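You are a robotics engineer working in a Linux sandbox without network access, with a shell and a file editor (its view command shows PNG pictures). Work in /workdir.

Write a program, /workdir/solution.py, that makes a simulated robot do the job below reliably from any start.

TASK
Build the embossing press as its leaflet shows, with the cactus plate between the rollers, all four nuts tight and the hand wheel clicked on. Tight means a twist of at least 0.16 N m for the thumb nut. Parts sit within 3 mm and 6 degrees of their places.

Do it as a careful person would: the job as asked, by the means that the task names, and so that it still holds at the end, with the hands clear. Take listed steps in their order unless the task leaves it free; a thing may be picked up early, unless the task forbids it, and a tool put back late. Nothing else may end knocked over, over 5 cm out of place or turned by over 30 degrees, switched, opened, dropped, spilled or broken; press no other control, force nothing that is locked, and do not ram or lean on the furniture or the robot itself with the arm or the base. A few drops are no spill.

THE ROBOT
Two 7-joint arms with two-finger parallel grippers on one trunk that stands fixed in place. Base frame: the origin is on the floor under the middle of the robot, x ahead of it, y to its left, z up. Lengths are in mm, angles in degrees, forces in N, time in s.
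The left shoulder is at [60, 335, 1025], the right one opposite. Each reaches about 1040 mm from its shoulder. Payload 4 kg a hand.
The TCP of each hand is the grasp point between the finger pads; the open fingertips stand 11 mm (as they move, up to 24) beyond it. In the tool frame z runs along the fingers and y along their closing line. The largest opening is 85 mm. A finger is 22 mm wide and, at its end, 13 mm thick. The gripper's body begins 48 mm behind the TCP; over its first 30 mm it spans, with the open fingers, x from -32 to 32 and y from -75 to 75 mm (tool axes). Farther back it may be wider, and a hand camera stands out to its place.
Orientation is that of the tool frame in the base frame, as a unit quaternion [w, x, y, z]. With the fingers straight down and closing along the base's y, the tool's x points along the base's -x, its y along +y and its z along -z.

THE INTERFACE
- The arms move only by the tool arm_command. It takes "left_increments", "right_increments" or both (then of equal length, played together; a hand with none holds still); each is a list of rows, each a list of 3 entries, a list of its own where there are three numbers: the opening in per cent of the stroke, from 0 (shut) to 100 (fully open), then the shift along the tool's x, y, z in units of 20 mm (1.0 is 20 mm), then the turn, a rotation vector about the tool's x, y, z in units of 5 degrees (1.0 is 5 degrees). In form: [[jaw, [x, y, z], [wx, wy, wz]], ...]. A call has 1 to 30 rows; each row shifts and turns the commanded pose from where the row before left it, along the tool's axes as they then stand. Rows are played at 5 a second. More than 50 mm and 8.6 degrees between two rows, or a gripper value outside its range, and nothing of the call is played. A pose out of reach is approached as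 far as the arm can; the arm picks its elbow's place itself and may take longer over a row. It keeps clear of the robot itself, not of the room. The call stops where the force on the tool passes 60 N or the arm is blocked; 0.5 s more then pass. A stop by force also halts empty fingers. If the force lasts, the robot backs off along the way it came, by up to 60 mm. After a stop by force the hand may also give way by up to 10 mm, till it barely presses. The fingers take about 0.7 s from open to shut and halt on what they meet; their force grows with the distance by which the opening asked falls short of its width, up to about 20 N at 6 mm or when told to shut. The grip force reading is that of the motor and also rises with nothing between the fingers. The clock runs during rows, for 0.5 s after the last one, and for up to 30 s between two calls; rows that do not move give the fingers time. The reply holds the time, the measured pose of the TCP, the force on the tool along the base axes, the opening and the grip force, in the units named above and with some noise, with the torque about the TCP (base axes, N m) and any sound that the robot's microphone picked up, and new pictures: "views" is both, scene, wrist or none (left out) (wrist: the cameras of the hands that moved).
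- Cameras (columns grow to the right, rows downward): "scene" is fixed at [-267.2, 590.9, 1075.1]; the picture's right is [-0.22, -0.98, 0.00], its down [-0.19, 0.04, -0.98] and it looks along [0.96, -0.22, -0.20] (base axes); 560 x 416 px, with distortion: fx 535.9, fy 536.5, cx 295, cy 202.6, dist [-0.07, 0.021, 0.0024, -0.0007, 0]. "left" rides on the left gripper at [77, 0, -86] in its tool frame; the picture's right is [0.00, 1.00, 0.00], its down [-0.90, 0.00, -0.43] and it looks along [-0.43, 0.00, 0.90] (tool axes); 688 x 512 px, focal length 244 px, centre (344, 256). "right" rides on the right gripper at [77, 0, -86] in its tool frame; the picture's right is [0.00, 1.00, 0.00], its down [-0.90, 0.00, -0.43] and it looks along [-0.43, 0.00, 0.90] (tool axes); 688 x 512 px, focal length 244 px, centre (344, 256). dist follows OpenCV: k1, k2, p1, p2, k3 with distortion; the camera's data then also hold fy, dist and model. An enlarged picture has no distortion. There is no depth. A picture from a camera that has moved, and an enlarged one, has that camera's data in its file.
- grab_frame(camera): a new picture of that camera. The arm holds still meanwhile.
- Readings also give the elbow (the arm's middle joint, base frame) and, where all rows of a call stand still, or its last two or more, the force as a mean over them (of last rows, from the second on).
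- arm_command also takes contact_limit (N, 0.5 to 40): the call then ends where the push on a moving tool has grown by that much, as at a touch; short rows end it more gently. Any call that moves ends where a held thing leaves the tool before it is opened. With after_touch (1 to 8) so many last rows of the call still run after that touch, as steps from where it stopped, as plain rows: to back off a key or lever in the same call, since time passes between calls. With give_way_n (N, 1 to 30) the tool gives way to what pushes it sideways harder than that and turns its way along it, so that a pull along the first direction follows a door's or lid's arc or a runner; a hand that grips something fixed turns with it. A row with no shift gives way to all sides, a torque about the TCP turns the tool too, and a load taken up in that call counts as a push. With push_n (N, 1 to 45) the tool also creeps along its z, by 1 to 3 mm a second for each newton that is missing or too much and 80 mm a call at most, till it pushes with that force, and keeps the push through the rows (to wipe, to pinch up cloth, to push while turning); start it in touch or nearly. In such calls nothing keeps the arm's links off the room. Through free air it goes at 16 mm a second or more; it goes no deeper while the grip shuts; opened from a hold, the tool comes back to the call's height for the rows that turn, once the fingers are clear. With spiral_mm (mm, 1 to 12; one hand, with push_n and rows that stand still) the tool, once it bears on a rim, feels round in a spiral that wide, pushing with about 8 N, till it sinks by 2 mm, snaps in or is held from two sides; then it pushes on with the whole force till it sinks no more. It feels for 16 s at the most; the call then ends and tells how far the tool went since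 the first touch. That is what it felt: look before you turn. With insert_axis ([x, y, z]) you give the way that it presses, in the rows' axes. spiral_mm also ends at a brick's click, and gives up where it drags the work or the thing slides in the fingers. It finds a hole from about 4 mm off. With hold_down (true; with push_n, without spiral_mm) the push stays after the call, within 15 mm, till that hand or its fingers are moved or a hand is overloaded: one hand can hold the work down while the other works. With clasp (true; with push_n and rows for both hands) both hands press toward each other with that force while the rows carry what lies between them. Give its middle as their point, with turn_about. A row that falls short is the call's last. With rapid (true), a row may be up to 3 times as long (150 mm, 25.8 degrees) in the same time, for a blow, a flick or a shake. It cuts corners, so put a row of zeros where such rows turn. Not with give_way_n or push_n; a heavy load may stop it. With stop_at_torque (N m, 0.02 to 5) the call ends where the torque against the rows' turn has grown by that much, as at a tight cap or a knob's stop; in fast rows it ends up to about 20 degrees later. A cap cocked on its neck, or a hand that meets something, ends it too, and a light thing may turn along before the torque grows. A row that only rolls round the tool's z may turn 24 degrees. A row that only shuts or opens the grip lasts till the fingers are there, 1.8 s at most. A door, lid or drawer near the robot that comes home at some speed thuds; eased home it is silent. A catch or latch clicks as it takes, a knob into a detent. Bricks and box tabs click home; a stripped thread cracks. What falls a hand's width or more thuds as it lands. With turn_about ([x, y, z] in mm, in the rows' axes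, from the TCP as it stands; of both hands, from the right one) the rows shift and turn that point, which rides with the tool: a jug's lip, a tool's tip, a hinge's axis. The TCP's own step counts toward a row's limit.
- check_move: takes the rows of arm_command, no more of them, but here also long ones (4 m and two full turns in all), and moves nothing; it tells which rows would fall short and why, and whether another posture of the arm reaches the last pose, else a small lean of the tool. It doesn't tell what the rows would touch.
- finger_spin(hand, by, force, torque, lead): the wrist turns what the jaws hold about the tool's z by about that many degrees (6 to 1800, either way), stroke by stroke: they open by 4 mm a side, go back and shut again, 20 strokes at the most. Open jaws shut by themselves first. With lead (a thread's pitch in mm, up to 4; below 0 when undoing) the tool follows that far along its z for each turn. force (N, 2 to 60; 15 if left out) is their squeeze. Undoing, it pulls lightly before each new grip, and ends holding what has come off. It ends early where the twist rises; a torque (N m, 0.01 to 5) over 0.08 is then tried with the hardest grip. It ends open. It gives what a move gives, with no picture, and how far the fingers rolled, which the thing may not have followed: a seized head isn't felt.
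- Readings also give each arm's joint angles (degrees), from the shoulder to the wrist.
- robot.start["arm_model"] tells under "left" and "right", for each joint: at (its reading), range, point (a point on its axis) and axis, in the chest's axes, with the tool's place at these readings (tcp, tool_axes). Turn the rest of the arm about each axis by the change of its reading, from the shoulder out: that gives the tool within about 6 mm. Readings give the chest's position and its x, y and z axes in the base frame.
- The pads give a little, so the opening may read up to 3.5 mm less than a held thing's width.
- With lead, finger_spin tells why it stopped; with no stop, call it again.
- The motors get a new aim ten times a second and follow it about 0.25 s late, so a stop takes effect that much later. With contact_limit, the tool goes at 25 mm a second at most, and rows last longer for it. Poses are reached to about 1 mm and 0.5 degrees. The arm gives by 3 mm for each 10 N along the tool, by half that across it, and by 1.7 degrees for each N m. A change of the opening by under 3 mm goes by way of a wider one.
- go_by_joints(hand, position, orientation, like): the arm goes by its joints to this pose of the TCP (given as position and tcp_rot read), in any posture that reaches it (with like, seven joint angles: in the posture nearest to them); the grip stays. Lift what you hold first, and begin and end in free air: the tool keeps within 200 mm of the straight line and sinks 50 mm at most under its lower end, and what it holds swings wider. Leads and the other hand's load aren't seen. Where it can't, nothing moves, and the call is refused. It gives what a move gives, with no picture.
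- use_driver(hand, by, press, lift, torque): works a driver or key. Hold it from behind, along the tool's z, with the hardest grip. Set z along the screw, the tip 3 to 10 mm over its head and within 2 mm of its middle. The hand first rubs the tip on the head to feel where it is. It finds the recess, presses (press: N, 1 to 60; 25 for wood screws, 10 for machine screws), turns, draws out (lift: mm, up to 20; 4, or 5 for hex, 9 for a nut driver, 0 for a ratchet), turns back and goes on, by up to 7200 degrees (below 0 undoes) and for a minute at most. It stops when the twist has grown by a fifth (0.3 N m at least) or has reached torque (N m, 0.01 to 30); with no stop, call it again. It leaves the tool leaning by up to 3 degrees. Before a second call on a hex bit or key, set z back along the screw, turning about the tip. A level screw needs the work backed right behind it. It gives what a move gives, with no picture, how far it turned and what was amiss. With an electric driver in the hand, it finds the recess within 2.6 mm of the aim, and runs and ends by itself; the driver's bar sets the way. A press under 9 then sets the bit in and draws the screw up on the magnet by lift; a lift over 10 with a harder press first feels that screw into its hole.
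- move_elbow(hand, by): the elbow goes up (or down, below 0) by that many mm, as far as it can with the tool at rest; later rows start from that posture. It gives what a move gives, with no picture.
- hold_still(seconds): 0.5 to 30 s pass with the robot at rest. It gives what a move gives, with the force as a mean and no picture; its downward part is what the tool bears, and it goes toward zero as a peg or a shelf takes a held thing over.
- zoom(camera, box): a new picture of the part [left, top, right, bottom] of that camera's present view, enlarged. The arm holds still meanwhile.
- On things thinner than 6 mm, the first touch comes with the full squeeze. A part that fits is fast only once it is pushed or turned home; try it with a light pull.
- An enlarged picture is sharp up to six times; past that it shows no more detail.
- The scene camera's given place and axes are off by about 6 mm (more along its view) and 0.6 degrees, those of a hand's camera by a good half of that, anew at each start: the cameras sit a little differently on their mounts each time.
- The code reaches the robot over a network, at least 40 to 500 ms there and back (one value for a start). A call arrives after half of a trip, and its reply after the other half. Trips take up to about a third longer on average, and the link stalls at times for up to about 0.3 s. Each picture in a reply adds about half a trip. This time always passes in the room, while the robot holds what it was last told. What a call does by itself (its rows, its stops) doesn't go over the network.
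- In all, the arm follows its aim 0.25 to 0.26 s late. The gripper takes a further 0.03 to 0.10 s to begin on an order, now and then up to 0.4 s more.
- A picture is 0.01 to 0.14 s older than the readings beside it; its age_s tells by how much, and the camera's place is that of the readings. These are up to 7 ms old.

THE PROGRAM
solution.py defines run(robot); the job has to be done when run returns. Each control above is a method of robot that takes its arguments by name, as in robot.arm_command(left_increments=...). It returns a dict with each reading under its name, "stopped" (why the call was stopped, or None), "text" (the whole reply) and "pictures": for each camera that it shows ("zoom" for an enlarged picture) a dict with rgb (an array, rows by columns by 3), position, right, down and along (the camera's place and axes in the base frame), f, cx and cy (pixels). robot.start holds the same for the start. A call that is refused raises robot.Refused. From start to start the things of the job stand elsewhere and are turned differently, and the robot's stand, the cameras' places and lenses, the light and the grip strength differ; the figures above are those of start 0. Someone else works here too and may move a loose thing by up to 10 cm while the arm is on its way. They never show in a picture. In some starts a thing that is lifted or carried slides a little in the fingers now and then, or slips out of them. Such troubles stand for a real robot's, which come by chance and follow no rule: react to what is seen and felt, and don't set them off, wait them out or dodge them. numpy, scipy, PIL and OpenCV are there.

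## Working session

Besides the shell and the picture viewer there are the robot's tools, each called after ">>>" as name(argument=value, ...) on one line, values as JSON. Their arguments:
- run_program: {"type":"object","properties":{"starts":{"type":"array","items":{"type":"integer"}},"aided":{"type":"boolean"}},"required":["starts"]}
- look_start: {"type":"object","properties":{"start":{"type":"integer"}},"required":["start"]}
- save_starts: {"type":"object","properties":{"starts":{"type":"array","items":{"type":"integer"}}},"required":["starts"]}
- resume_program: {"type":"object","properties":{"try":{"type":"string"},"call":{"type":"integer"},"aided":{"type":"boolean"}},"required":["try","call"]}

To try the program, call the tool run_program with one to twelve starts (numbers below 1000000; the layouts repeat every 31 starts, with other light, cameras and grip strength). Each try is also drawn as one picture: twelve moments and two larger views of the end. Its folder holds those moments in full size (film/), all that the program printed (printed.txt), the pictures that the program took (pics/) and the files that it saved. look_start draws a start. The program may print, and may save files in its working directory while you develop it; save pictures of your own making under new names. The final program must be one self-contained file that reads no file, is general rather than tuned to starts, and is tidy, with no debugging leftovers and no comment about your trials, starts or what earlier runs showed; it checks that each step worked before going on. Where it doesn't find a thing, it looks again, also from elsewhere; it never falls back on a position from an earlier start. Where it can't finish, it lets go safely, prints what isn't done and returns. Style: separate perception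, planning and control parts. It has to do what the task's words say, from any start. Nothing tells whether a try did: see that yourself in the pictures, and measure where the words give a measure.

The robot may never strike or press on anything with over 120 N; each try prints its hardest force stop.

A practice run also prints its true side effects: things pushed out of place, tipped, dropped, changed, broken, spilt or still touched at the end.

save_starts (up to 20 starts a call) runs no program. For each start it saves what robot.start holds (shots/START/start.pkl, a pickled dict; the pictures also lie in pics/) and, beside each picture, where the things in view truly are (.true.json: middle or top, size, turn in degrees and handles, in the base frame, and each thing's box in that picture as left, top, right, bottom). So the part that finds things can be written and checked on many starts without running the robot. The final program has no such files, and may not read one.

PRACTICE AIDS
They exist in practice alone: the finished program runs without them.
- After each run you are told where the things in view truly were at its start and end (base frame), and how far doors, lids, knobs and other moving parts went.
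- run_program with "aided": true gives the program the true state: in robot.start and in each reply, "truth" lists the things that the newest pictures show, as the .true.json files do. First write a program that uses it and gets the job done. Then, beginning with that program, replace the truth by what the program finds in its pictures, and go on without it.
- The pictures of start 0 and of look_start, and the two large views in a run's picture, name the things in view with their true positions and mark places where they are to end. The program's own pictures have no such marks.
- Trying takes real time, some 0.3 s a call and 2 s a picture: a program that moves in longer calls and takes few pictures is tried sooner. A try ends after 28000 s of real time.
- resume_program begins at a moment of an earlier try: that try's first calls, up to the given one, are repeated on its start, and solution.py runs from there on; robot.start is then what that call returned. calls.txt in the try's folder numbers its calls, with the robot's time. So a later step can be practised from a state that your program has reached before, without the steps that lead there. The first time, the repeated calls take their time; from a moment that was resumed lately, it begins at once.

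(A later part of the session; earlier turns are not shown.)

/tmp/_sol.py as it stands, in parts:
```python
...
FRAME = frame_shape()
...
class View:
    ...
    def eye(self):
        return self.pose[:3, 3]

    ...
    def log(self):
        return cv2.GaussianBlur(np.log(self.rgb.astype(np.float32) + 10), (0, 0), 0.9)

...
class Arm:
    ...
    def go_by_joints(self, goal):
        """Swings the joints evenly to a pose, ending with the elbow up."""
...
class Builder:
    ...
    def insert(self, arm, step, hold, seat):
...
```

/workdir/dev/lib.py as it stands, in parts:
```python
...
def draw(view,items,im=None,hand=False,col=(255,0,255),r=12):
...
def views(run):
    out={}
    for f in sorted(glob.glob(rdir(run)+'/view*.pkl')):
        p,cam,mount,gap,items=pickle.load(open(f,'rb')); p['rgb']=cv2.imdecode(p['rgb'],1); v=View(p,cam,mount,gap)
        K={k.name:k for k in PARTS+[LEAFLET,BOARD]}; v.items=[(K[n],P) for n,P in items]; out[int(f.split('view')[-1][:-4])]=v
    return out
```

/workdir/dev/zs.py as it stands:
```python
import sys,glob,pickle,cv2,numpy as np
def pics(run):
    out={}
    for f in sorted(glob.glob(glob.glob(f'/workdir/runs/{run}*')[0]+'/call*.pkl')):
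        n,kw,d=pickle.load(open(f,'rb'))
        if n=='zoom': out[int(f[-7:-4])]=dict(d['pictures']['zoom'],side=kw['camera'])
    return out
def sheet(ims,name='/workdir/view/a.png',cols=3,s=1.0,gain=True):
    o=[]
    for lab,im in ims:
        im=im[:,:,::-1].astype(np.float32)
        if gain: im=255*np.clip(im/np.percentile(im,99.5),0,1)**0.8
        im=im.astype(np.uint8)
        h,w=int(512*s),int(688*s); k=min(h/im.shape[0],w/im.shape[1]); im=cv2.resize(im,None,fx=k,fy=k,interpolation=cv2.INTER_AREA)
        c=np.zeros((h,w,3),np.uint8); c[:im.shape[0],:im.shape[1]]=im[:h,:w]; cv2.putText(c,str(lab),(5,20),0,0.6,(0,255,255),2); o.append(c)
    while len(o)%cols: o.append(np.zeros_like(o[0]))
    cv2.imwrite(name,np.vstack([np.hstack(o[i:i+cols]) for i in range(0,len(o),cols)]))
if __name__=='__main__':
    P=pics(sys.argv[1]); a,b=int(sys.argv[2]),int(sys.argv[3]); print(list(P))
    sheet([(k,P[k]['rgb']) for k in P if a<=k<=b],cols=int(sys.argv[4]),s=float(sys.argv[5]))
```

```bash
cd /workdir; cat $(ls -d runs/*_start11 | tail -1)/log.txt | grep -v "^   \(seed\|new\|review\)" | cut -c1-260 | head -120
```

```text
route [ 193.93 -588.96  345.8    75.27    0.18 -179.86]
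#1 go_by_joints {'hand': 'right'} t=10.6 r6.1 c4 [329.1, -179.6, 1086.4] F[0.6, -0.5, 0.6] T[0.0, 0.0, 0.02] gap 85.1 j7 1.0 j6 80.5 
route [  38.69 -104.05  177.62  106.55   -9.23 -177.23]
#2 go_by_joints {'hand': 'left'} t=15.9 r3.4 c4 [564.4, 270.6, 917.2] F[0.4, 0.3, 0.4] T[-0.04, -0.04, 0.0] gap 85.3 j7 -79.1 j6 61.0 
#3 zoom {} t=None r1.5 c5  
route [ -71.44  -11.19  198.84   92.6    14.12 -161.74]
#4 go_by_joints {'hand': 'left'} t=19.5 r2.0 c5 [553.6, 414.8, 938.4] F[-1.3, 1.2, 0.5] T[0.03, -0.02, -0.02] gap 85.3 j7 -38.3 j6 97.2 
#5 zoom {} t=None r1.1 c5  
route [  17.2  -105.56  177.91   57.31  -13.01  161.6 ]
#6 go_by_joints {'hand': 'left'} t=23.9 r2.5 c5 [548.7, 283.9, 917.9] F[-0.1, -0.2, 0.3] T[0.0, 0.0, -0.01] gap 85.3 j7 16.4 j6 36.9 
#7 zoom {} t=None r1.5 c5  
route [-115.2    16.31  152.81   13.73  -23.62  163.59]
#8 go_by_joints {'hand': 'left'} t=28.8 r2.8 c5 [543.0, 465.1, 892.6] F[-0.6, -0.8, -0.2] T[0.0, -0.05, -0.02] gap 85.3 j7 85.6 j6 61.3 
#9 zoom {} t=None r1.1 c5  
calibration left [-11.07  -9.17  -0.2   -0.85  -0.01  -0.  ] [ 3.56 -1.72  1.59  0.3  -0.8  -0.14] 0.5228220743675285 1353
route [  0.   -70.   178.05  14.51 -23.6  163.7 ] [ -80.89   75.46  286.4   -74.81   -8.85 -168.37]
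#10 go_by_joints {'hand': 'left'} t=31.6 r1.3 c5 [546.9, 324.5, 917.3] F[0.1, -0.3, 0.3] T[0.03, 0.05, 0.01] gap 85.3 j7 75.6 j6 53.5 
#11 go_by_joints {'hand': 'left'} t=36.2 r2.7 c5 [594.2, 484.1, 1024.7] F[0.1, -0.3, 0.2] T[0.01, 0.01, -0.01] gap 85.3 j7 145.5 j6 82.4 
#12 zoom {} t=None r1.5 c5  
route [ 185.96   14.2   293.6   -73.58   -2.81 -168.28]
#13 go_by_joints {'hand': 'left'} t=39.4 r1.8 c5 [737.2, 248.8, 1034.0] F[0.2, 0.6, -0.3] T[0.0, 0.02, -0.02] gap 85.3 j7 115.8 j6 86.3 
#14 zoom {} t=None r1.1 c5  
route [ 188.73   90.23  260.49  -87.18   17.1  -160.87]
#15 go_by_joints {'hand': 'left'} t=42.4 r1.8 c5 [792.0, 299.4, 1000.8] F[-0.1, 0.0, 0.5] T[-0.02, -0.02, -0.02] gap 85.3 j7 133.8 j6 55.3 
#16 zoom {} t=None r1.7 c5  
route [   0.    -70.    285.38  -87.19   17.07 -160.96] [-264.85   19.14  300.75  -73.46    3.16  171.74]
#17 go_by_joints {'hand': 'left'} t=46.2 r2.4 c6 [545.8, 325.2, 1024.4] F[-0.3, 0.4, 0.5] T[-0.02, 0.0, 0.0] gap 85.3 j7 136.9 j6 38.9 
#18 go_by_joints {'hand': 'left'} t=49.2 r2.1 c6 [427.1, 578.4, 1039.8] F[0.5, 0.1, -0.5] T[0.0, 0.01, 0.01] gap 85.3 j7 145.9 j6 77.9 
#19 zoom {} t=None r1.5 c6  
route [-335.36  150.29  300.04  -12.6     2.57 -171.15]
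#20 go_by_joints {'hand': 'left'} t=52.9 r2.4 c6 [472.1, 720.1, 1038.0] F[0.7, 0.7, 1.2] T[-0.03, 0.03, -0.01] gap 85.3 j7 102.1 j6 72.2 
#21 zoom {} t=None r1.2 c6  
survey 
  leaflet [-1.1000e+01  1.5731e+02  1.0000e-02  1.0000e-01 -4.0000e-02  2.0000e-02] 1.00 
  leaflet [-647.2   162.34   -0.     -2.83    0.      0.  ] 1.00 
  garden board [-4.1566e+02 -8.1300e+00  1.1010e+01  1.6000e-01  2.1000e-01  3.0000e-02] 0.58 
  cactus plate [-19.29  93.72  18.51  -3.43   0.39   0.15] 0.84 
  hand wheel [ 2.803e+02  5.305e+01  3.085e+01 -2.730e+00  1.000e-02  2.400e-01] 0.58 
  black roller [-263.21  -23.42   13.    -10.83   -0.      0.  ] 0.77 
  feed table [136.08  90.92  12.58  -3.42   0.41   0.5 ] 0.74 
  feed table [-314.23  201.16   12.6  -149.71    4.77  -10.01] 0.82 
  cap bar [ 2.9339e+02  1.6831e+02  4.6500e+00 -1.7733e+02 -5.1000e-01 -2.1000e-01] 0.71 
  cap bar [-3.4450e+02  2.5383e+02  4.8600e+00 -1.5505e+02  4.0000e-02 -1.9000e-01] 0.82 
  bearing block [ 2.4091e+02 -1.7180e+01  1.5970e+01 -1.0536e+02  1.4000e-01 -3.0000e-02] 0.82 
  bearing block [ 1.7697e+02 -5.9330e+01  1.5890e+01 -1.0837e+02  2.0000e-01 -3.0000e-02] 0.80 
  bearing block [ 26.2  -76.33  15.93 -40.43   0.     0.17] 0.84 
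  bearing block [ 1.2847e+02 -9.4930e+01  1.5950e+01 -4.3130e+01  6.0000e-02  3.0000e-02] 0.76 
  thumb nut [-271.6    83.61    9.1  -177.39   -5.43  -19.99] 0.79 
  thumb nut [-3.1007e+02  1.3923e+02  6.9200e+00  1.7998e+02 -1.2000e-01 -6.0000e-02] 0.73 
  thumb nut [-3.6349e+02  1.8160e+02  6.9800e+00 -1.7998e+02 -5.0000e-02 -6.0000e-02] 0.64 
  thumb nut [-3.6251e+02  1.1563e+02  6.9200e+00 -1.7986e+02  6.0000e-02 -3.0000e-02] 0.65 
  steel roller [-1.9804e+02 -3.6230e+01  2.0840e+01 -1.0770e+01 -0.0000e+00  1.0000e-02] 0.71
STEP lower back block
route [-31.09 -39.12 121.17 -33.    -5.55 180.  ] [-31.09 -39.12  96.17 -33.    -5.55 180.  ]
#22 go_by_joints {'hand': 'left'} t=81.8 r17.5 c32 [548.0, 368.5, 861.2] F[0.3, -0.2, -0.3] T[0.02, -0.03, 0.0] gap 85.3 j7 90.1 j6 50.3 
#23 go_by_joints {'hand': 'left'} t=83.0 r1.7 c32 [547.8, 368.3, 835.1] F[0.0, -0.3, -0.4] T[0.02, 0.03, 0.0] gap 85.3 j7 90.4 j6 46.6 
#24 zoom {} t=None r1.6 c32  
route [-30.84 -39.14 139.85 -32.93  -5.5  179.99] [ -52.58 -125.96  139.85  -32.9    13.12 -179.3 ] [ -52.58 -125.96   89.85  -32.9    13.12 -179.3 ]
#25 go_by_joints {'hand': 'left'} t=85.0 r1.3 c32 [547.4, 368.6, 879.0] F[-0.4, 0.7, 0.1] T[-0.01, 0.0, -0.02] gap 85.3 j7 89.6 j6 52.9 
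#26 go_by_joints {'hand': 'left'} t=87.6 r2.0 c32 [470.7, 324.4, 879.1] F[-0.3, -0.2, 0.0] T[0.01, 0.02, -0.05] gap 85.3 j7 58.9 j6 51.8 
#27 go_by_joints {'hand': 'left'} t=89.0 r1.9 c32 [469.8, 324.2, 829.2] F[0.0, -0.1, -0.4] T[0.01, 0.05, -0.03] gap 85.3 j7 56.4 j6 43.9 
#28 zoom {} t=None r1.4 c32  
inspected [ 29.71 -79.87  15.49 -40.    -2.32  -0.43] 0.76
TRANSFER lower back block [ -8.01   0.    29.91 180.    15.   180.  ] [ 35.06 -84.07  45.69 -40.11  12.68 179.56] [  8.01  40.    55.91  -0.    15.   180.  ] 35 35 31.113811073366914
route [ -52.6  -125.97  111.67  -32.88   13.11 -179.41] [ 42.32 -89.76 111.67 -40.11  12.68 179.56] [ 42.32 -89.76  86.67 -40.11  12.68 179.56]
#29 go_by_joints {'hand': 'left'} t=94.3 r3.0 c36 [469.2, 324.5, 851.7] F[0.0, 0.2, -0.7] T[-0.01, 0.03, -0.02] gap 85.3 j7 56.4 j6 47.5 
#30 go_by_joints {'hand': 'left'} t=96.2 r2.2 c36 [561.6, 280.4, 852.7] F[-0.5, 0.3, -0.4] T[-0.01, -0.01, -0.04] gap 85.3 j7 64.2 j6 57.0 
#31 go_by_joints {'hand': 'left'} t=97.3 r0.9 c36 [562.6, 280.8, 825.9] F[0.1, -0.6, -0.3] T[0.01, 0.02, -0.02] gap 85.3 j7 63.1 j6 53.6 
#32 zoom {} t=None r1.5 c36  
hover [ 27.99 -77.73  15.22 -40.24  -2.22  -0.31] 0.8163276846555824 94 (2.756676846315914, 0.28279515752957624)
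#33 arm_command {'left_increments': 3} t=99.2 r1.4 c36 [561.2, 285.4, 819.0] F[0.4, 0.2, -0.3] T[-0.01, 0.02, -0.01] gap 34.4 j7 63.6 j6 52.1 
#34 arm_command {'left_increments': 9, 'contact_limit': 6} t=101.8 r2.0 c36 [558.9, 292.4, 785.5] F[-0.3, -0.4, -1.0] T[-0.02, 0.0, 0.03] gap 34.4 j7 62.9 j6 47.5 
#35 arm_command {'left_increments': 2} t=103.4 r2.4 c36 [559.2, 292.2, 786.0] F[0.0, 0.5, 1.6] T[0.04, 0.0, 0.01] gap 18.9 j7 62.9 j6 47.5 
#36 arm_command {'left_increments': 5} t=105.2 r2.5 c36 [560.7, 293.8, 815.8] F[0.2, -0.5, -0.1] T[0.0, -0.02, 0.0] gap 18.9 j7 64.0 j6 51.4 
#37 zoom {} t=None r1.6 c36  
in hand [-0.5   0.86 -1.29 -1.27 -1.79 -0.01] 0.7500376977367836 59 slid [ 0.06  0.8  -4.12 -1.44  4.5  -0.08] 0.7452515013536084
route [ 32.94 -81.87 160.65 -40.36  12.79 179.7 ] [  6.51  41.03 160.65   1.26  13.21 179.95] [  6.51  41.03 131.42   1.26  13.21 179.95]
#38 go_by_joints {'hand': 'left'} t=107.7 r2.8 c36 [560.8, 293.2, 901.3] F[-0.2, -0.3, -0.1] T[0.04, 0.04, -0.03] gap 18.9 j7 67.1 j6 63.1 
#39 go_by_joints {'hand': 'left'} t=109.8 r4.3 c36 [630.5, 397.3, 899.5] F[0.4, 1.2, -1.4] T[-0.02, 0.0, 0.02] gap 18.9 j7 44.9 j6 81.4 
#40 go_by_joints {'hand': 'left'} t=111.0 r1.8 c36 [630.8, 397.8, 871.1] F[0.4, 1.0, -0.7] T[-0.04, 0.01, -0.01] gap 18.9 j7 44.3 j6 77.4 
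#41 zoom {} t=None r1.6 c36  
in hand [ 2.02 -0.2  -1.65  0.15  0.12  0.18] 0.5868228466948647 64 slid [ 17.     2.21 -14.37   0.41  -7.2   -0.17] 0.8549924637694748
press [ 0.82 -1.1   3.49 -0.87  0.52  0.35] 0.39399491365818196 230
#42 arm_command {'left_increments': 5} t=113.3 r2.6 c36 [640.3, 388.9, 892.3] F[0.1, 0.6, -1.0] T[-0.04, 0.01, 0.02] gap 18.9 j7 47.1 j6 73.6 
#43 zoom {} t=None r1.5 c36  
in hand [ 0.83 -0.05 -0.74  0.11 -0.43  0.04] 0.789323828895637 68 slid [-14.22   0.85  12.62  -0.44  18.11   0.26] 0.8214076519006308
press [-1.2  -1.73  0.29 -0.27  0.23 -0.48] 0.4160372642422285 217
#44 arm_command {'left_increments': 1} t=114.8 r2.0 c36 [638.8, 387.0, 892.0] F[0.6, 0.5, -1.2] T[0.0, 0.01, 0.01] gap 18.9 j7 47.4 j6 73.7 
#45 arm_command {'left_increments': 22, 'contact_limit': 6} t=116.8 r3.0 c36 [638.8, 388.5, 883.8] F[0.0, -0.3, -0.2] T[-0.05, 0.03, -0.02] gap 18.9 j7 47.3 j6 72.7 stopped in row 6 (left hand): the force on the tool changed by as much as was asked; the comman
inserted 68.60071654436342 [ -6.49   2.92 -68.28   0.95  -0.59  -0.07] [ 0.22 -0.21 -0.2 ]
#46 arm_command {'left_increments': 3, 'push_n': 10, 'spiral_mm': 3, 'insert_axis': [0.1073862134632179, -0.007930202390583767, 0.9941857537945697]} t=134.2 r26.6 c36 [638.6, 391.0, 883.0] F[-0.7, -0.3, 7.0] T[-0.03, 0.1, -0.03] gap 18.9 j7 47.3 j6 72.3 the le
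spiralled 67.80321916144862 [ -8.32   1.3  -67.31   0.8   -0.48  -0.03] [-0.25 -0.7   7.  ]
#47 arm_command {'left_increments': 2} t=136.5 r3.3 c36 [638.5, 390.9, 883.0] F[0.7, 0.5, 0.4] T[0.0, 0.0, -0.02] gap 35.2 j7 47.3 j6 72.5 
#48 arm_command {'left_increments': 5} t=138.3 r1.5 c36 [639.6, 387.8, 920.6] F[0.5, 0.1, -0.5] T[0.0, 0.02, 0.04] gap 35.2 j7 47.5 j6 77.9 
#49 arm_command {'left_increments': 2} t=139.9 r1.1 c36 [640.4, 387.6, 920.3] F[0.8, -0.1, 0.2] T[0.02, 0.01, -0.03] gap 85.1 j7 47.5 j6 77.9 
#50 zoom {} t=None r1.5 c36  
SEATED lower back block [-3.54 -0.1  -2.48  0.03 -1.97 -1.65] 0.7338908989262891 51
STEP lower front block
route [ 60.87 -51.03 106.61 -33.     2.45 180.  ]
#51 go_by_joints {'hand': 'left'} t=142.7 r1.9 c37 [603.4, 294.2, 846.1] F[0.3, -0.1, -1.7] T[-0.01, 0.02, 0.01] gap 85.1 j7 71.9 j6 56.6 
#52 zoom {} t=None r2.1 c37  
route [  30.41 -108.45   81.8   -54.28    7.96 -176.44]
#53 go_by_joints {'hand': 'left'} t=145.1 r1.7 c37 [539.8, 275.3, 821.5] F[-0.1, -0.3, -0.9] T[0.01, 0.01, -0.01] gap 85.1 j7 77.6 j6 39.1 
#54 zoom {} t=None r1.4 c37  
inspected [132.11 -96.39  14.06 -42.66   1.37  -1.27] 0.81
TRANSFER lower front block [ -0.     0.    27.96 180.     0.   180.  ] [133.02 -96.39  42.   -42.66   1.37 178.73] [  0.   -40.    53.96  -0.     0.   180.  ] 35 35 10.608450245133755
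route [134.39 -96.38  83.98 -42.66   1.37 178.73]
#55 go_by_joints {'hand': 'left'} t=149.4 r3.2 c38 [621.2, 209.0, 823.6] F[0.1, -0.2, -0.5] T[0.01, 0.0, 0.02] gap 85.1 j7 74.5 j6 58.8 
#56 zoom {} t=None r1.3 c38  
hover [132.37 -95.54  13.49 -42.88   0.92  -0.35] 0.9077525932424814 98 (1.0491866220288393, 1.0486356883674877)
#57 arm_command {'left_increments': 3} t=151.3 r1.5 c38 [620.3, 210.9, 815.9] F[-0.5, -0.3, 0.9] T[0.02, 0.03, 0.01] gap 34.4 j7 74.8 j6 56.1 
#58 arm_command {'left_increments': 9, 'contact_limit': 6} t=153.9 r2.8 c38 [620.1, 211.2, 780.8] F[-1.3, -0.1, -0.6] T[0.01, -0.02, -0.01] gap 34.4 j7 74.6 j6 52.2 
#59 arm_command {'left_increments': 2} t=155.5 r1.6 c38 [620.0, 211.3, 780.7] F[-0.4, -0.4, 1.2] T[0.0, 0.0, 0.0] gap 18.8 j7 74.6 j6 52.1 
#60 arm_command {'left_increments': 5} t=157.4 r2.3 c39 [620.1, 209.8, 811.2] F[0.0, 0.0, -1.3] T[0.0, -0.01, 0.01] gap 18.8 j7 74.6 j6 55.5 
#61 zoom {} t=None r1.5 c39  
in hand [-0.03  0.9  -1.06 -0.99  0.57 -0.69] 0.6488240375118984 60 slid [ 12.44   1.95 -13.09  -4.05  -8.63  -0.26] 0.8078640344225262
route [133.2  -96.17 156.36 -42.89   0.96 179.58] [  0.   -70.   156.36 -42.89   0.96 179.58] [  5.97 -36.98 156.36   4.14  -8.59 179.12] [  5.97 -36.98 142.42   4.14  -8.59 179.12]
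#62 go_by_joints {'hand': 'left'} t=159.9 r2.8 c39 [619.8, 210.3, 896.9] F[0.0, -0.1, -0.5] T[-0.03, 0.0, -0.01] gap 18.8 j7 75.5 j6 66.9 
#63 go_by_joints {'hand': 'left'} t=162.2 r3.3 c39 [545.6, 325.1, 896.7] F[-0.5, 0.4, 0.3] T[-0.02, 0.01, 0.02] gap 0.0 j7 86.8 j6 56.7 heard: thud | stopped (left hand): the held thing left the tool; the commanded pose is now the measured one
Traceback (most recent call last):
```

```bash
cd /workdir; cat > dev/v.py <<'E'
import sys; sys.path.insert(0,'/workdir/dev')
from lib import *
V=views(sys.argv[1]); ids=[i for i in V if any(int(a.split('-')[0])<=i<=int(a.split('-')[-1]) for a in sys.argv[2].split(','))]
ov='-n' not in sys.argv; n=len(ids); cols=1 if n==1 else 2 if n in(2,4) else 3 if n<=9 else 4 if n<=12 else 6
sheet([(i,draw(V[i],[(FRAME,np.eye(4))]+[(k.shape,p) for k,p in V[i].items] if ov else [],hand=ov,r=14)) for i in ids],cols=cols,s={1:1.4,2:1.15,3:.85,4:.66,6:.45}[cols],gain=False); print(ids)
E
cat > dev/l.sh <<'E'
#!/bin/bash
d=$(ls -d /workdir/runs/*$1 | tail -1)
grep -v "^   \(seed\|new\|review\)\|^route\|go_by_joints.*j6 [0-9.-]* $\|zoom {}" $d/log.txt | sed "s/{'\(left\|right\)_increments': /{/; s/ r[0-9.]* c/ c/; s/ j7 [0-9.-]* j6 [0-9.-]*//; s/; the commanded pose is now the measured one//" | cut -c1-${2:-330}
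E
chmod +x dev/l.sh; sed -i 's/^def show(T): return np.r_\(.*\).round(2)/def show(T): return "["+" ".join(f"{x:.1f}" for x in np.r_\1)+"]"/' dev/log.py; python3 dev/v.py 11 3,5,32,37,41,43,50,56,61
```

```text
[3, 5, 32, 37, 41, 43, 50, 56, 61]
```

View /workdir/view/a.png

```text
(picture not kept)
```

```bash
cd /workdir; dev/l.sh start18 | grep -v "^  [a-z]"
```

```text
calibration left [ 7.9   0.5  -0.13  0.43 -0.01  0.01] [-4.48  2.71  0.02 -0.79 -0.03 -0.18] 0.7543666684735065 1370
survey 
STEP lower back block
inspected [ 3.403e+01 -8.484e+01  1.618e+01 -3.518e+01 -5.000e-02  9.000e-02] 0.96
TRANSFER lower back block [ -3.91   0.    29.71 180.     7.5  180.  ] [  37.18  -87.11   45.89  -35.17    7.45 -179.91] [  3.91  40.    55.71  -0.     7.5  180.  ] 35 35 19.349763531417643
hover [ 34.17 -86.64  16.39 -35.4   -0.08   0.14] 0.9492700858012565 103 (1.8170194526234662, 0.22196695646264086)
#27 arm_command {3} t=81.4 c30 [557.0, 284.9, 818.4] F[-0.5, -0.6, 0.0] T[0.04, 0.01, 0.0] gap 34.7 
#28 arm_command {9, 'contact_limit': 6} t=84.0 c30 [554.5, 289.7, 786.2] F[-1.0, 0.2, -0.8] T[-0.01, 0.0, 0.02] gap 34.7 
#29 arm_command {2} t=85.6 c30 [554.4, 289.8, 786.1] F[1.3, -0.1, 0.3] T[0.03, -0.01, -0.01] gap 19.0 
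#30 arm_command {6} t=87.5 c30 [553.7, 291.3, 816.4] F[0.0, -0.6, -0.5] T[0.01, 0.0, -0.03] gap 19.0 
in hand [ 0.72  0.01  0.59  0.73  0.5  -0.02] 0.9024811587632169 63 slid [ 0.84  0.04  0.17  0.89  6.77 -0.05] 0.8881963904334989
in hand [-0.41 -0.07  0.22 -0.12 -0.02  0.33] 0.9044003201600085 62 slid [-0.27 -0.02 -0.29  0.17  6.61  0.31] 0.8724289794055947
press [ 2.46 -1.16  1.48  0.11 -0.26 -0.14] 0.705712664668278 215
#36 arm_command {1} t=94.8 c30 [621.7, 402.4, 870.3] F[-0.7, -0.1, -0.3] T[-0.04, 0.04, 0.0] gap 19.0 
in hand [ 0.01  0.06  0.02  0.24 -0.1  -0.02] 0.9108470453908487 62 slid [ 0.28  0.11 -0.63  0.4   6.51 -0.04] 0.8637601439731736
press [ 1.08 -0.93 -0.02  0.18 -0.23  0.07] 0.6946868010490942 218
#38 arm_command {1} t=96.2 c30 [623.0, 400.9, 871.4] F[0.9, -0.5, -1.4] T[0.03, -0.03, 0.0] gap 19.0 
#39 arm_command {23, 'contact_limit': 6} t=101.6 c30 [622.5, 404.6, 795.7] F[-2.8, 1.2, 3.9] T[-0.06, 0.1, 0.0] gap 19.0 
inserted 0.8238560058121536 [ 0.65 -0.38 -0.92 -0.27  0.28 -0.1 ] [-2.85 -1.08  3.9 ]
#40 arm_command {2} t=103.4 c30 [622.4, 404.6, 795.7] F[0.6, 0.7, 0.0] T[0.0, -0.03, 0.01] gap 35.3 
#41 arm_command {5} t=105.2 c30 [626.5, 398.3, 835.7] F[0.0, -0.3, -0.1] T[0.0, 0.02, 0.03] gap 35.3 
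#42 arm_command {2} t=107.0 c30 [626.6, 398.1, 835.8] F[0.4, -0.8, -0.3] T[0.0, 0.01, 0.0] gap 85.1 
SEATED lower back block [-0.08  0.3   0.26 -0.3   0.31  0.27] 0.8398075558535455 24
STEP lower front block
inspected [ 9.5240e+01 -8.6660e+01  1.6190e+01 -1.0588e+02  5.0000e-02  1.5000e-01] 0.95
TRANSFER lower front block [ -0.     0.    26.96 180.     0.   180.  ] [ 95.17 -86.66  43.15  74.12  -0.05 179.85] [  0.   -40.    52.96  -0.     0.   180.  ] 35 35 7.869968151321502
hover [  94.24  -88.43   16.43 -105.49    0.03    0.3 ] 0.9302124595672234 99 (2.0451055570982595, 0.4201839422963499)
#54 arm_command {3} t=125.8 c32 [594.3, 250.3, 815.1] F[-0.5, 0.1, 0.5] T[0.01, 0.0, 0.03] gap 35.0 
#55 arm_command {9, 'contact_limit': 6} t=128.4 c32 [596.9, 250.9, 781.4] F[-0.4, 0.2, 0.5] T[0.0, 0.0, 0.02] gap 35.0 
#56 arm_command {2} t=130.0 c32 [597.1, 250.9, 781.4] F[-0.6, 0.6, -1.3] T[-0.02, -0.01, 0.0] gap 18.8 
#57 arm_command {5} t=131.8 c32 [595.6, 251.3, 812.6] F[-0.6, 0.1, 0.4] T[0.01, -0.03, 0.01] gap 18.8 
in hand [ 0.19 -0.01  1.01  0.69 -0.34 -0.05] 0.9173073704000262 62 slid [ 0.01 -0.03  1.29  0.66 -0.48 -0.04] 0.9204861712435929
in hand [-0.03 -0.    0.07 -0.21 -0.45 -0.03] 0.8929494429118032 63 slid [ 0.29 -0.03 -1.15 -0.22  6.12  0.02] 0.8068845030894726
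press [ 1.27 -0.54  0.37  0.09  0.08  0.16] 0.7890949443842449 154
#62 arm_command {1} t=141.9 c32 [562.9, 349.1, 864.6] F[0.2, -0.5, -0.8] T[0.01, -0.01, 0.0] gap 18.8 
in hand [ 0.05  0.   -0.01 -0.02 -0.01 -0.08] 0.8830151217387668 63 slid [ 0.47 -0.03 -1.45 -0.06  7.2  -0.01] 0.7841596940513269
press [-0.4  -0.58  0.77  0.35  0.11  0.04] 0.7803800742942827 153
#64 arm_command {1} t=143.4 c32 [562.1, 349.1, 867.3] F[-0.3, 0.2, -0.7] T[0.0, -0.01, -0.02] gap 18.8 
#65 arm_command {23, 'contact_limit': 6} t=145.4 c32 [563.5, 350.0, 858.4] F[-0.8, 0.5, -1.5] T[0.0, 0.01, -0.02] gap 18.8 stopped in row 6 (left hand): the force on the tool changed by as much as was asked; the commanded pose now lies on the row's line, as far along as the tool got
inserted 66.9803449786536 [  2.22  -0.06 -66.96  -0.39  -0.2    0.05] [-0.92 -0.21 -1.5 ]
#66 arm_command {3, 'push_n': 10, 'spiral_mm': 3, 'insert_axis': [-0.010431754526702227, -0.0017595816412686051, 0.9999440396191891]} t=158.1 c32 [561.0, 350.3, 793.0] F[0.1, 0.6, 0.6] T[0.0, 0.01, -0.01] gap 18.8 the left tool went since the first touch: [-1.0, -0.1, 0.4] | stopped in row 3 (left hand): it sank and bears again,
spiralled 1.5849542087190258 [-0.42  1.76 -1.59 -0.02  0.68  0.91] [-0.35  0.5   0.6 ]
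#67 arm_command {2} t=159.5 c32 [561.0, 350.3, 793.0] F[0.8, -0.8, 0.2] T[0.01, 0.02, 0.01] gap 35.1 
#68 arm_command {5} t=161.3 c32 [559.6, 349.3, 834.5] F[-0.3, 0.4, -0.4] T[0.0, 0.0, 0.03] gap 35.1 
#69 arm_command {2} t=162.9 c32 [559.8, 349.5, 834.9] F[0.3, -0.8, 0.6] T[0.01, 0.0, -0.01] gap 85.3 
SEATED lower front block [-0.6  -0.98  0.34 -0.35  0.56 -2.27] 0.8563854187991807 44
STEP steel roller
inspected [-1.903e+02  1.227e+01  2.095e+01  5.670e+00 -0.000e+00  8.000e-02] 0.80
TRANSFER steel roller [  0.    -0.   -20.57  90.     0.     0.  ] [-190.3    12.24   41.52   95.67   -0.08  180.  ] [ -0.    -0.    57.07  90.     0.   180.  ] 42 35 5.801639620919602
hover [-190.52   11.7    20.65    5.94   -0.     -0.63] 0.8777864326689964 122 (0.6711253517184266, 0.7579821183532517)
#77 arm_command {3} t=175.7 c34 [463.3, 521.9, 816.6] F[0.0, 0.3, 0.5] T[0.02, 0.01, 0.0] gap 41.2 
#78 arm_command {9, 'contact_limit': 6} t=178.3 c34 [462.4, 521.7, 780.8] F[-0.9, 0.0, 0.7] T[0.0, 0.0, 0.01] gap 41.2 
#79 arm_command {2} t=179.8 c34 [463.2, 521.2, 781.8] F[2.7, -0.3, -0.5] T[-0.06, -0.05, -0.05] gap 26.2 
#80 arm_command {5} t=181.6 c34 [461.8, 522.3, 812.6] F[0.2, 0.2, -2.2] T[-0.01, -0.03, 0.0] gap 26.2 
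in hand [-0.01 -0.78 -0.35 -0.65  0.    0.08] 0.8535537446600758 79 slid [-0.01 -0.78 -0.36 -0.65  0.    0.08] 0.8595436739269887
in hand [ 0.01 -0.03 -0.02  0.01  0.    0.06] 0.8891214736211767 81 slid [ 0.01 -0.03 -0.03  0.02  0.    0.04] 0.8894445023492888
press [ 1.66 -1.24 -0.18  0.49 -0.03 -0.33] 0.7510948882000662 202
#85 arm_command {1} t=189.1 c35 [592.1, 377.6, 846.7] F[-0.5, -0.7, -2.7] T[0.0, 0.0, 0.0] gap 26.2 
in hand [-0.02  0.03 -0.04 -0.01 -0.   -0.09] 0.8810225172304181 82 slid [-0.01  0.05 -0.07 -0.01 -0.   -0.12] 0.8805463962328065
press [-0.46 -0.81 -0.06 -0.01  0.09 -0.1 ] 0.7250378824361433 201
#87 arm_command {1} t=190.6 c35 [590.9, 377.6, 848.2] F[-0.1, -0.2, -2.8] T[-0.01, -0.03, 0.02] gap 26.2 
#88 arm_command {17, 'contact_limit': 6} t=195.1 c35 [590.1, 378.9, 797.1] F[-0.7, -0.4, -1.7] T[-0.03, 0.03, 0.0] gap 26.2 stopped in row 17 (left hand): the force on the tool changed by as much as was asked; the commanded pose now lies on the row's line, as far along as the tool got
inserted 0.6550256434689317 [-1.65  0.12 -0.66 -0.3  -0.65  0.13] [-0.21 -0.79 -1.7 ]
#89 arm_command {2} t=196.5 c35 [590.4, 379.1, 797.3] F[0.6, 0.1, 0.8] T[0.02, -0.01, -0.01] gap 35.4 
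#90 arm_command {5} t=198.3 c35 [591.3, 379.3, 838.4] F[0.2, 0.4, -0.4] T[0.01, -0.01, -0.02] gap 35.4 
#91 arm_command {2} t=199.9 c35 [591.5, 379.3, 838.6] F[-0.6, -0.3, -0.2] T[-0.04, 0.01, -0.03] gap 85.1 
SEATED steel roller [-0.61  1.66  2.35  0.19  0.   -0.89] 0.875415227023208 94
STEP upper back block
inspected [ 1.7108e+02 -2.1340e+01  1.6160e+01 -1.0203e+02  9.0000e-02  9.0000e-02] 0.92
TRANSFER upper back block [ -0.     0.    19.96 180.     0.   180.  ] [171.04 -21.36  36.12  77.97  -0.09 179.91] [  0.    40.    77.96  -0.     0.   180.  ] 35 35 6.8997933221473975
hover [ 172.41  -23.36   16.34 -101.59    0.06    0.19] 0.9222386273281352 102 (2.425981137009119, 0.45318457222732894)
#101 arm_command {3} t=213.5 c36 [698.7, 241.6, 808.5] F[-0.9, 0.0, 0.4] T[0.04, 0.0, -0.03] gap 35.1 
#102 arm_command {9, 'contact_limit': 6} t=216.1 c36 [697.2, 242.6, 774.5] F[-0.4, 0.2, 0.2] T[-0.01, -0.02, 0.01] gap 35.1 
#103 arm_command {2} t=217.5 c36 [698.4, 241.6, 776.0] F[-0.2, -0.1, 0.3] T[0.05, -0.03, 0.0] gap 18.5 
#104 arm_command {5} t=219.3 c36 [696.9, 241.1, 805.2] F[0.5, 0.9, -1.0] T[0.0, -0.01, 0.02] gap 18.5 
in hand [ 0.03 -0.03  1.31  0.54 -0.87 -0.04] 0.9002090066286584 48 slid [-0.31 -0.05  1.71  0.49 -0.81 -0.1 ] 0.9063612092697265
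in hand [-0.41 -0.01  0.44  0.28 -0.2   0.29] 0.8703284054243353 45 slid [ 0.14 -0.06 -1.1   0.21  7.12  0.3 ] 0.7612031238405796
press [ 1.44 -0.81  0.95 -0.21 -0.04 -0.23] 0.7257774656775918 141
#110 arm_command {1} t=230.1 c37 [618.9, 406.0, 858.6] F[0.8, 0.6, -1.5] T[-0.03, 0.0, -0.05] gap 18.5 
in hand [ 0.22 -0.01 -0.28  0.11  0.16  0.19] 0.8332470249770269 45 slid [ 0.3  -0.   -0.39  0.11  0.16  0.22] 0.8316930605598616
press [ 0.29 -0.05  0.21 -0.08 -0.05 -0.15] 0.7496902496363931 140
#112 arm_command {1} t=231.6 c37 [618.2, 406.8, 859.1] F[-0.2, -0.3, -0.8] T[0.03, -0.02, 0.02] gap 18.5 
#113 arm_command {16, 'contact_limit': 6} t=235.6 c37 [618.4, 406.9, 817.0] F[-2.5, -1.8, 2.0] T[-0.03, 0.14, 0.03] gap 18.5 
inserted 0.4697343300905601 [ 1.06  0.74 -0.46  0.36  0.17 -0.48] [-0.53 -3.02  2.02]
#114 arm_command {2} t=237.8 c37 [618.4, 407.0, 817.0] F[0.2, 0.3, 0.8] T[0.0, 0.0, 0.01] gap 35.1 
#115 arm_command {5} t=239.6 c37 [618.5, 407.0, 858.9] F[0.8, -0.2, 0.0] T[0.0, -0.03, 0.01] gap 35.1 
#116 arm_command {2} t=241.2 c37 [618.6, 407.0, 859.1] F[-0.5, 1.0, 0.2] T[0.03, -0.04, 0.05] gap 85.3 
SEATED upper back block [-0.63  0.21  0.23 -0.53  0.51  0.18] 0.9430968939415156 68
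STEP upper front block
inspected [ 2.8275e+02 -7.2400e+01  1.9430e+01 -5.6520e+01 -3.1000e-01  2.2000e-01] 0.96
TRANSFER upper front block [ -0.     0.    20.96 180.     0.   180.  ] [ 282.63  -72.35   40.39  -56.52   -0.31 -179.78] [  0.   -40.    78.96  -0.     0.   180.  ] 35 35 15.93214493204388
hover [282.37 -73.82  19.15 -56.61  -0.51   0.16] 0.9424518797183553 101 (1.493034528911473, 0.23666038613978033)
#124 arm_command {3} t=254.8 c38 [741.4, 129.4, 811.7] F[1.3, 0.2, 0.6] T[-0.04, 0.01, -0.04] gap 34.3 
#125 arm_command {9, 'contact_limit': 6} t=257.4 c38 [740.3, 129.7, 778.1] F[0.6, 0.6, 0.0] T[-0.01, -0.06, 0.05] gap 34.3 
#126 arm_command {2} t=259.0 c38 [741.8, 129.3, 779.2] F[-0.1, 0.9, 0.4] T[-0.03, 0.0, 0.0] gap 0.0 
Traceback (most recent call last):
  File "solution.py", line 1974, in run
    try: _run(_Log(robot))
         ~~~~^^^^^^^^^^^^^
  File "solution.py", line 1931, in run
    Builder(robot).build()
    ~~~~~~~~~~~~~~~~~~~~^^
  File "solution.py", line 1924, in build
    if self.attempt(step):
       ~~~~~~~~~~~~^^^^^^
  File "solution.py", line 1909, in attempt
    self.seat(step, thing, transfer)
    ~~~~~~~~~^^^^^^^^^^^^^^^^^^^^^^^
  File "solution.py", line 1866, in seat
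    hold = self.take(thing, transfer)
  File "solution.py", line 1772, in take
    raise Trouble(f"the fingers didn't close on the {thing.kind.name}")
<run_path>.Trouble: the fingers didn't close on the bearing block

real 326.28000593185425 cpu 38.22859729
```

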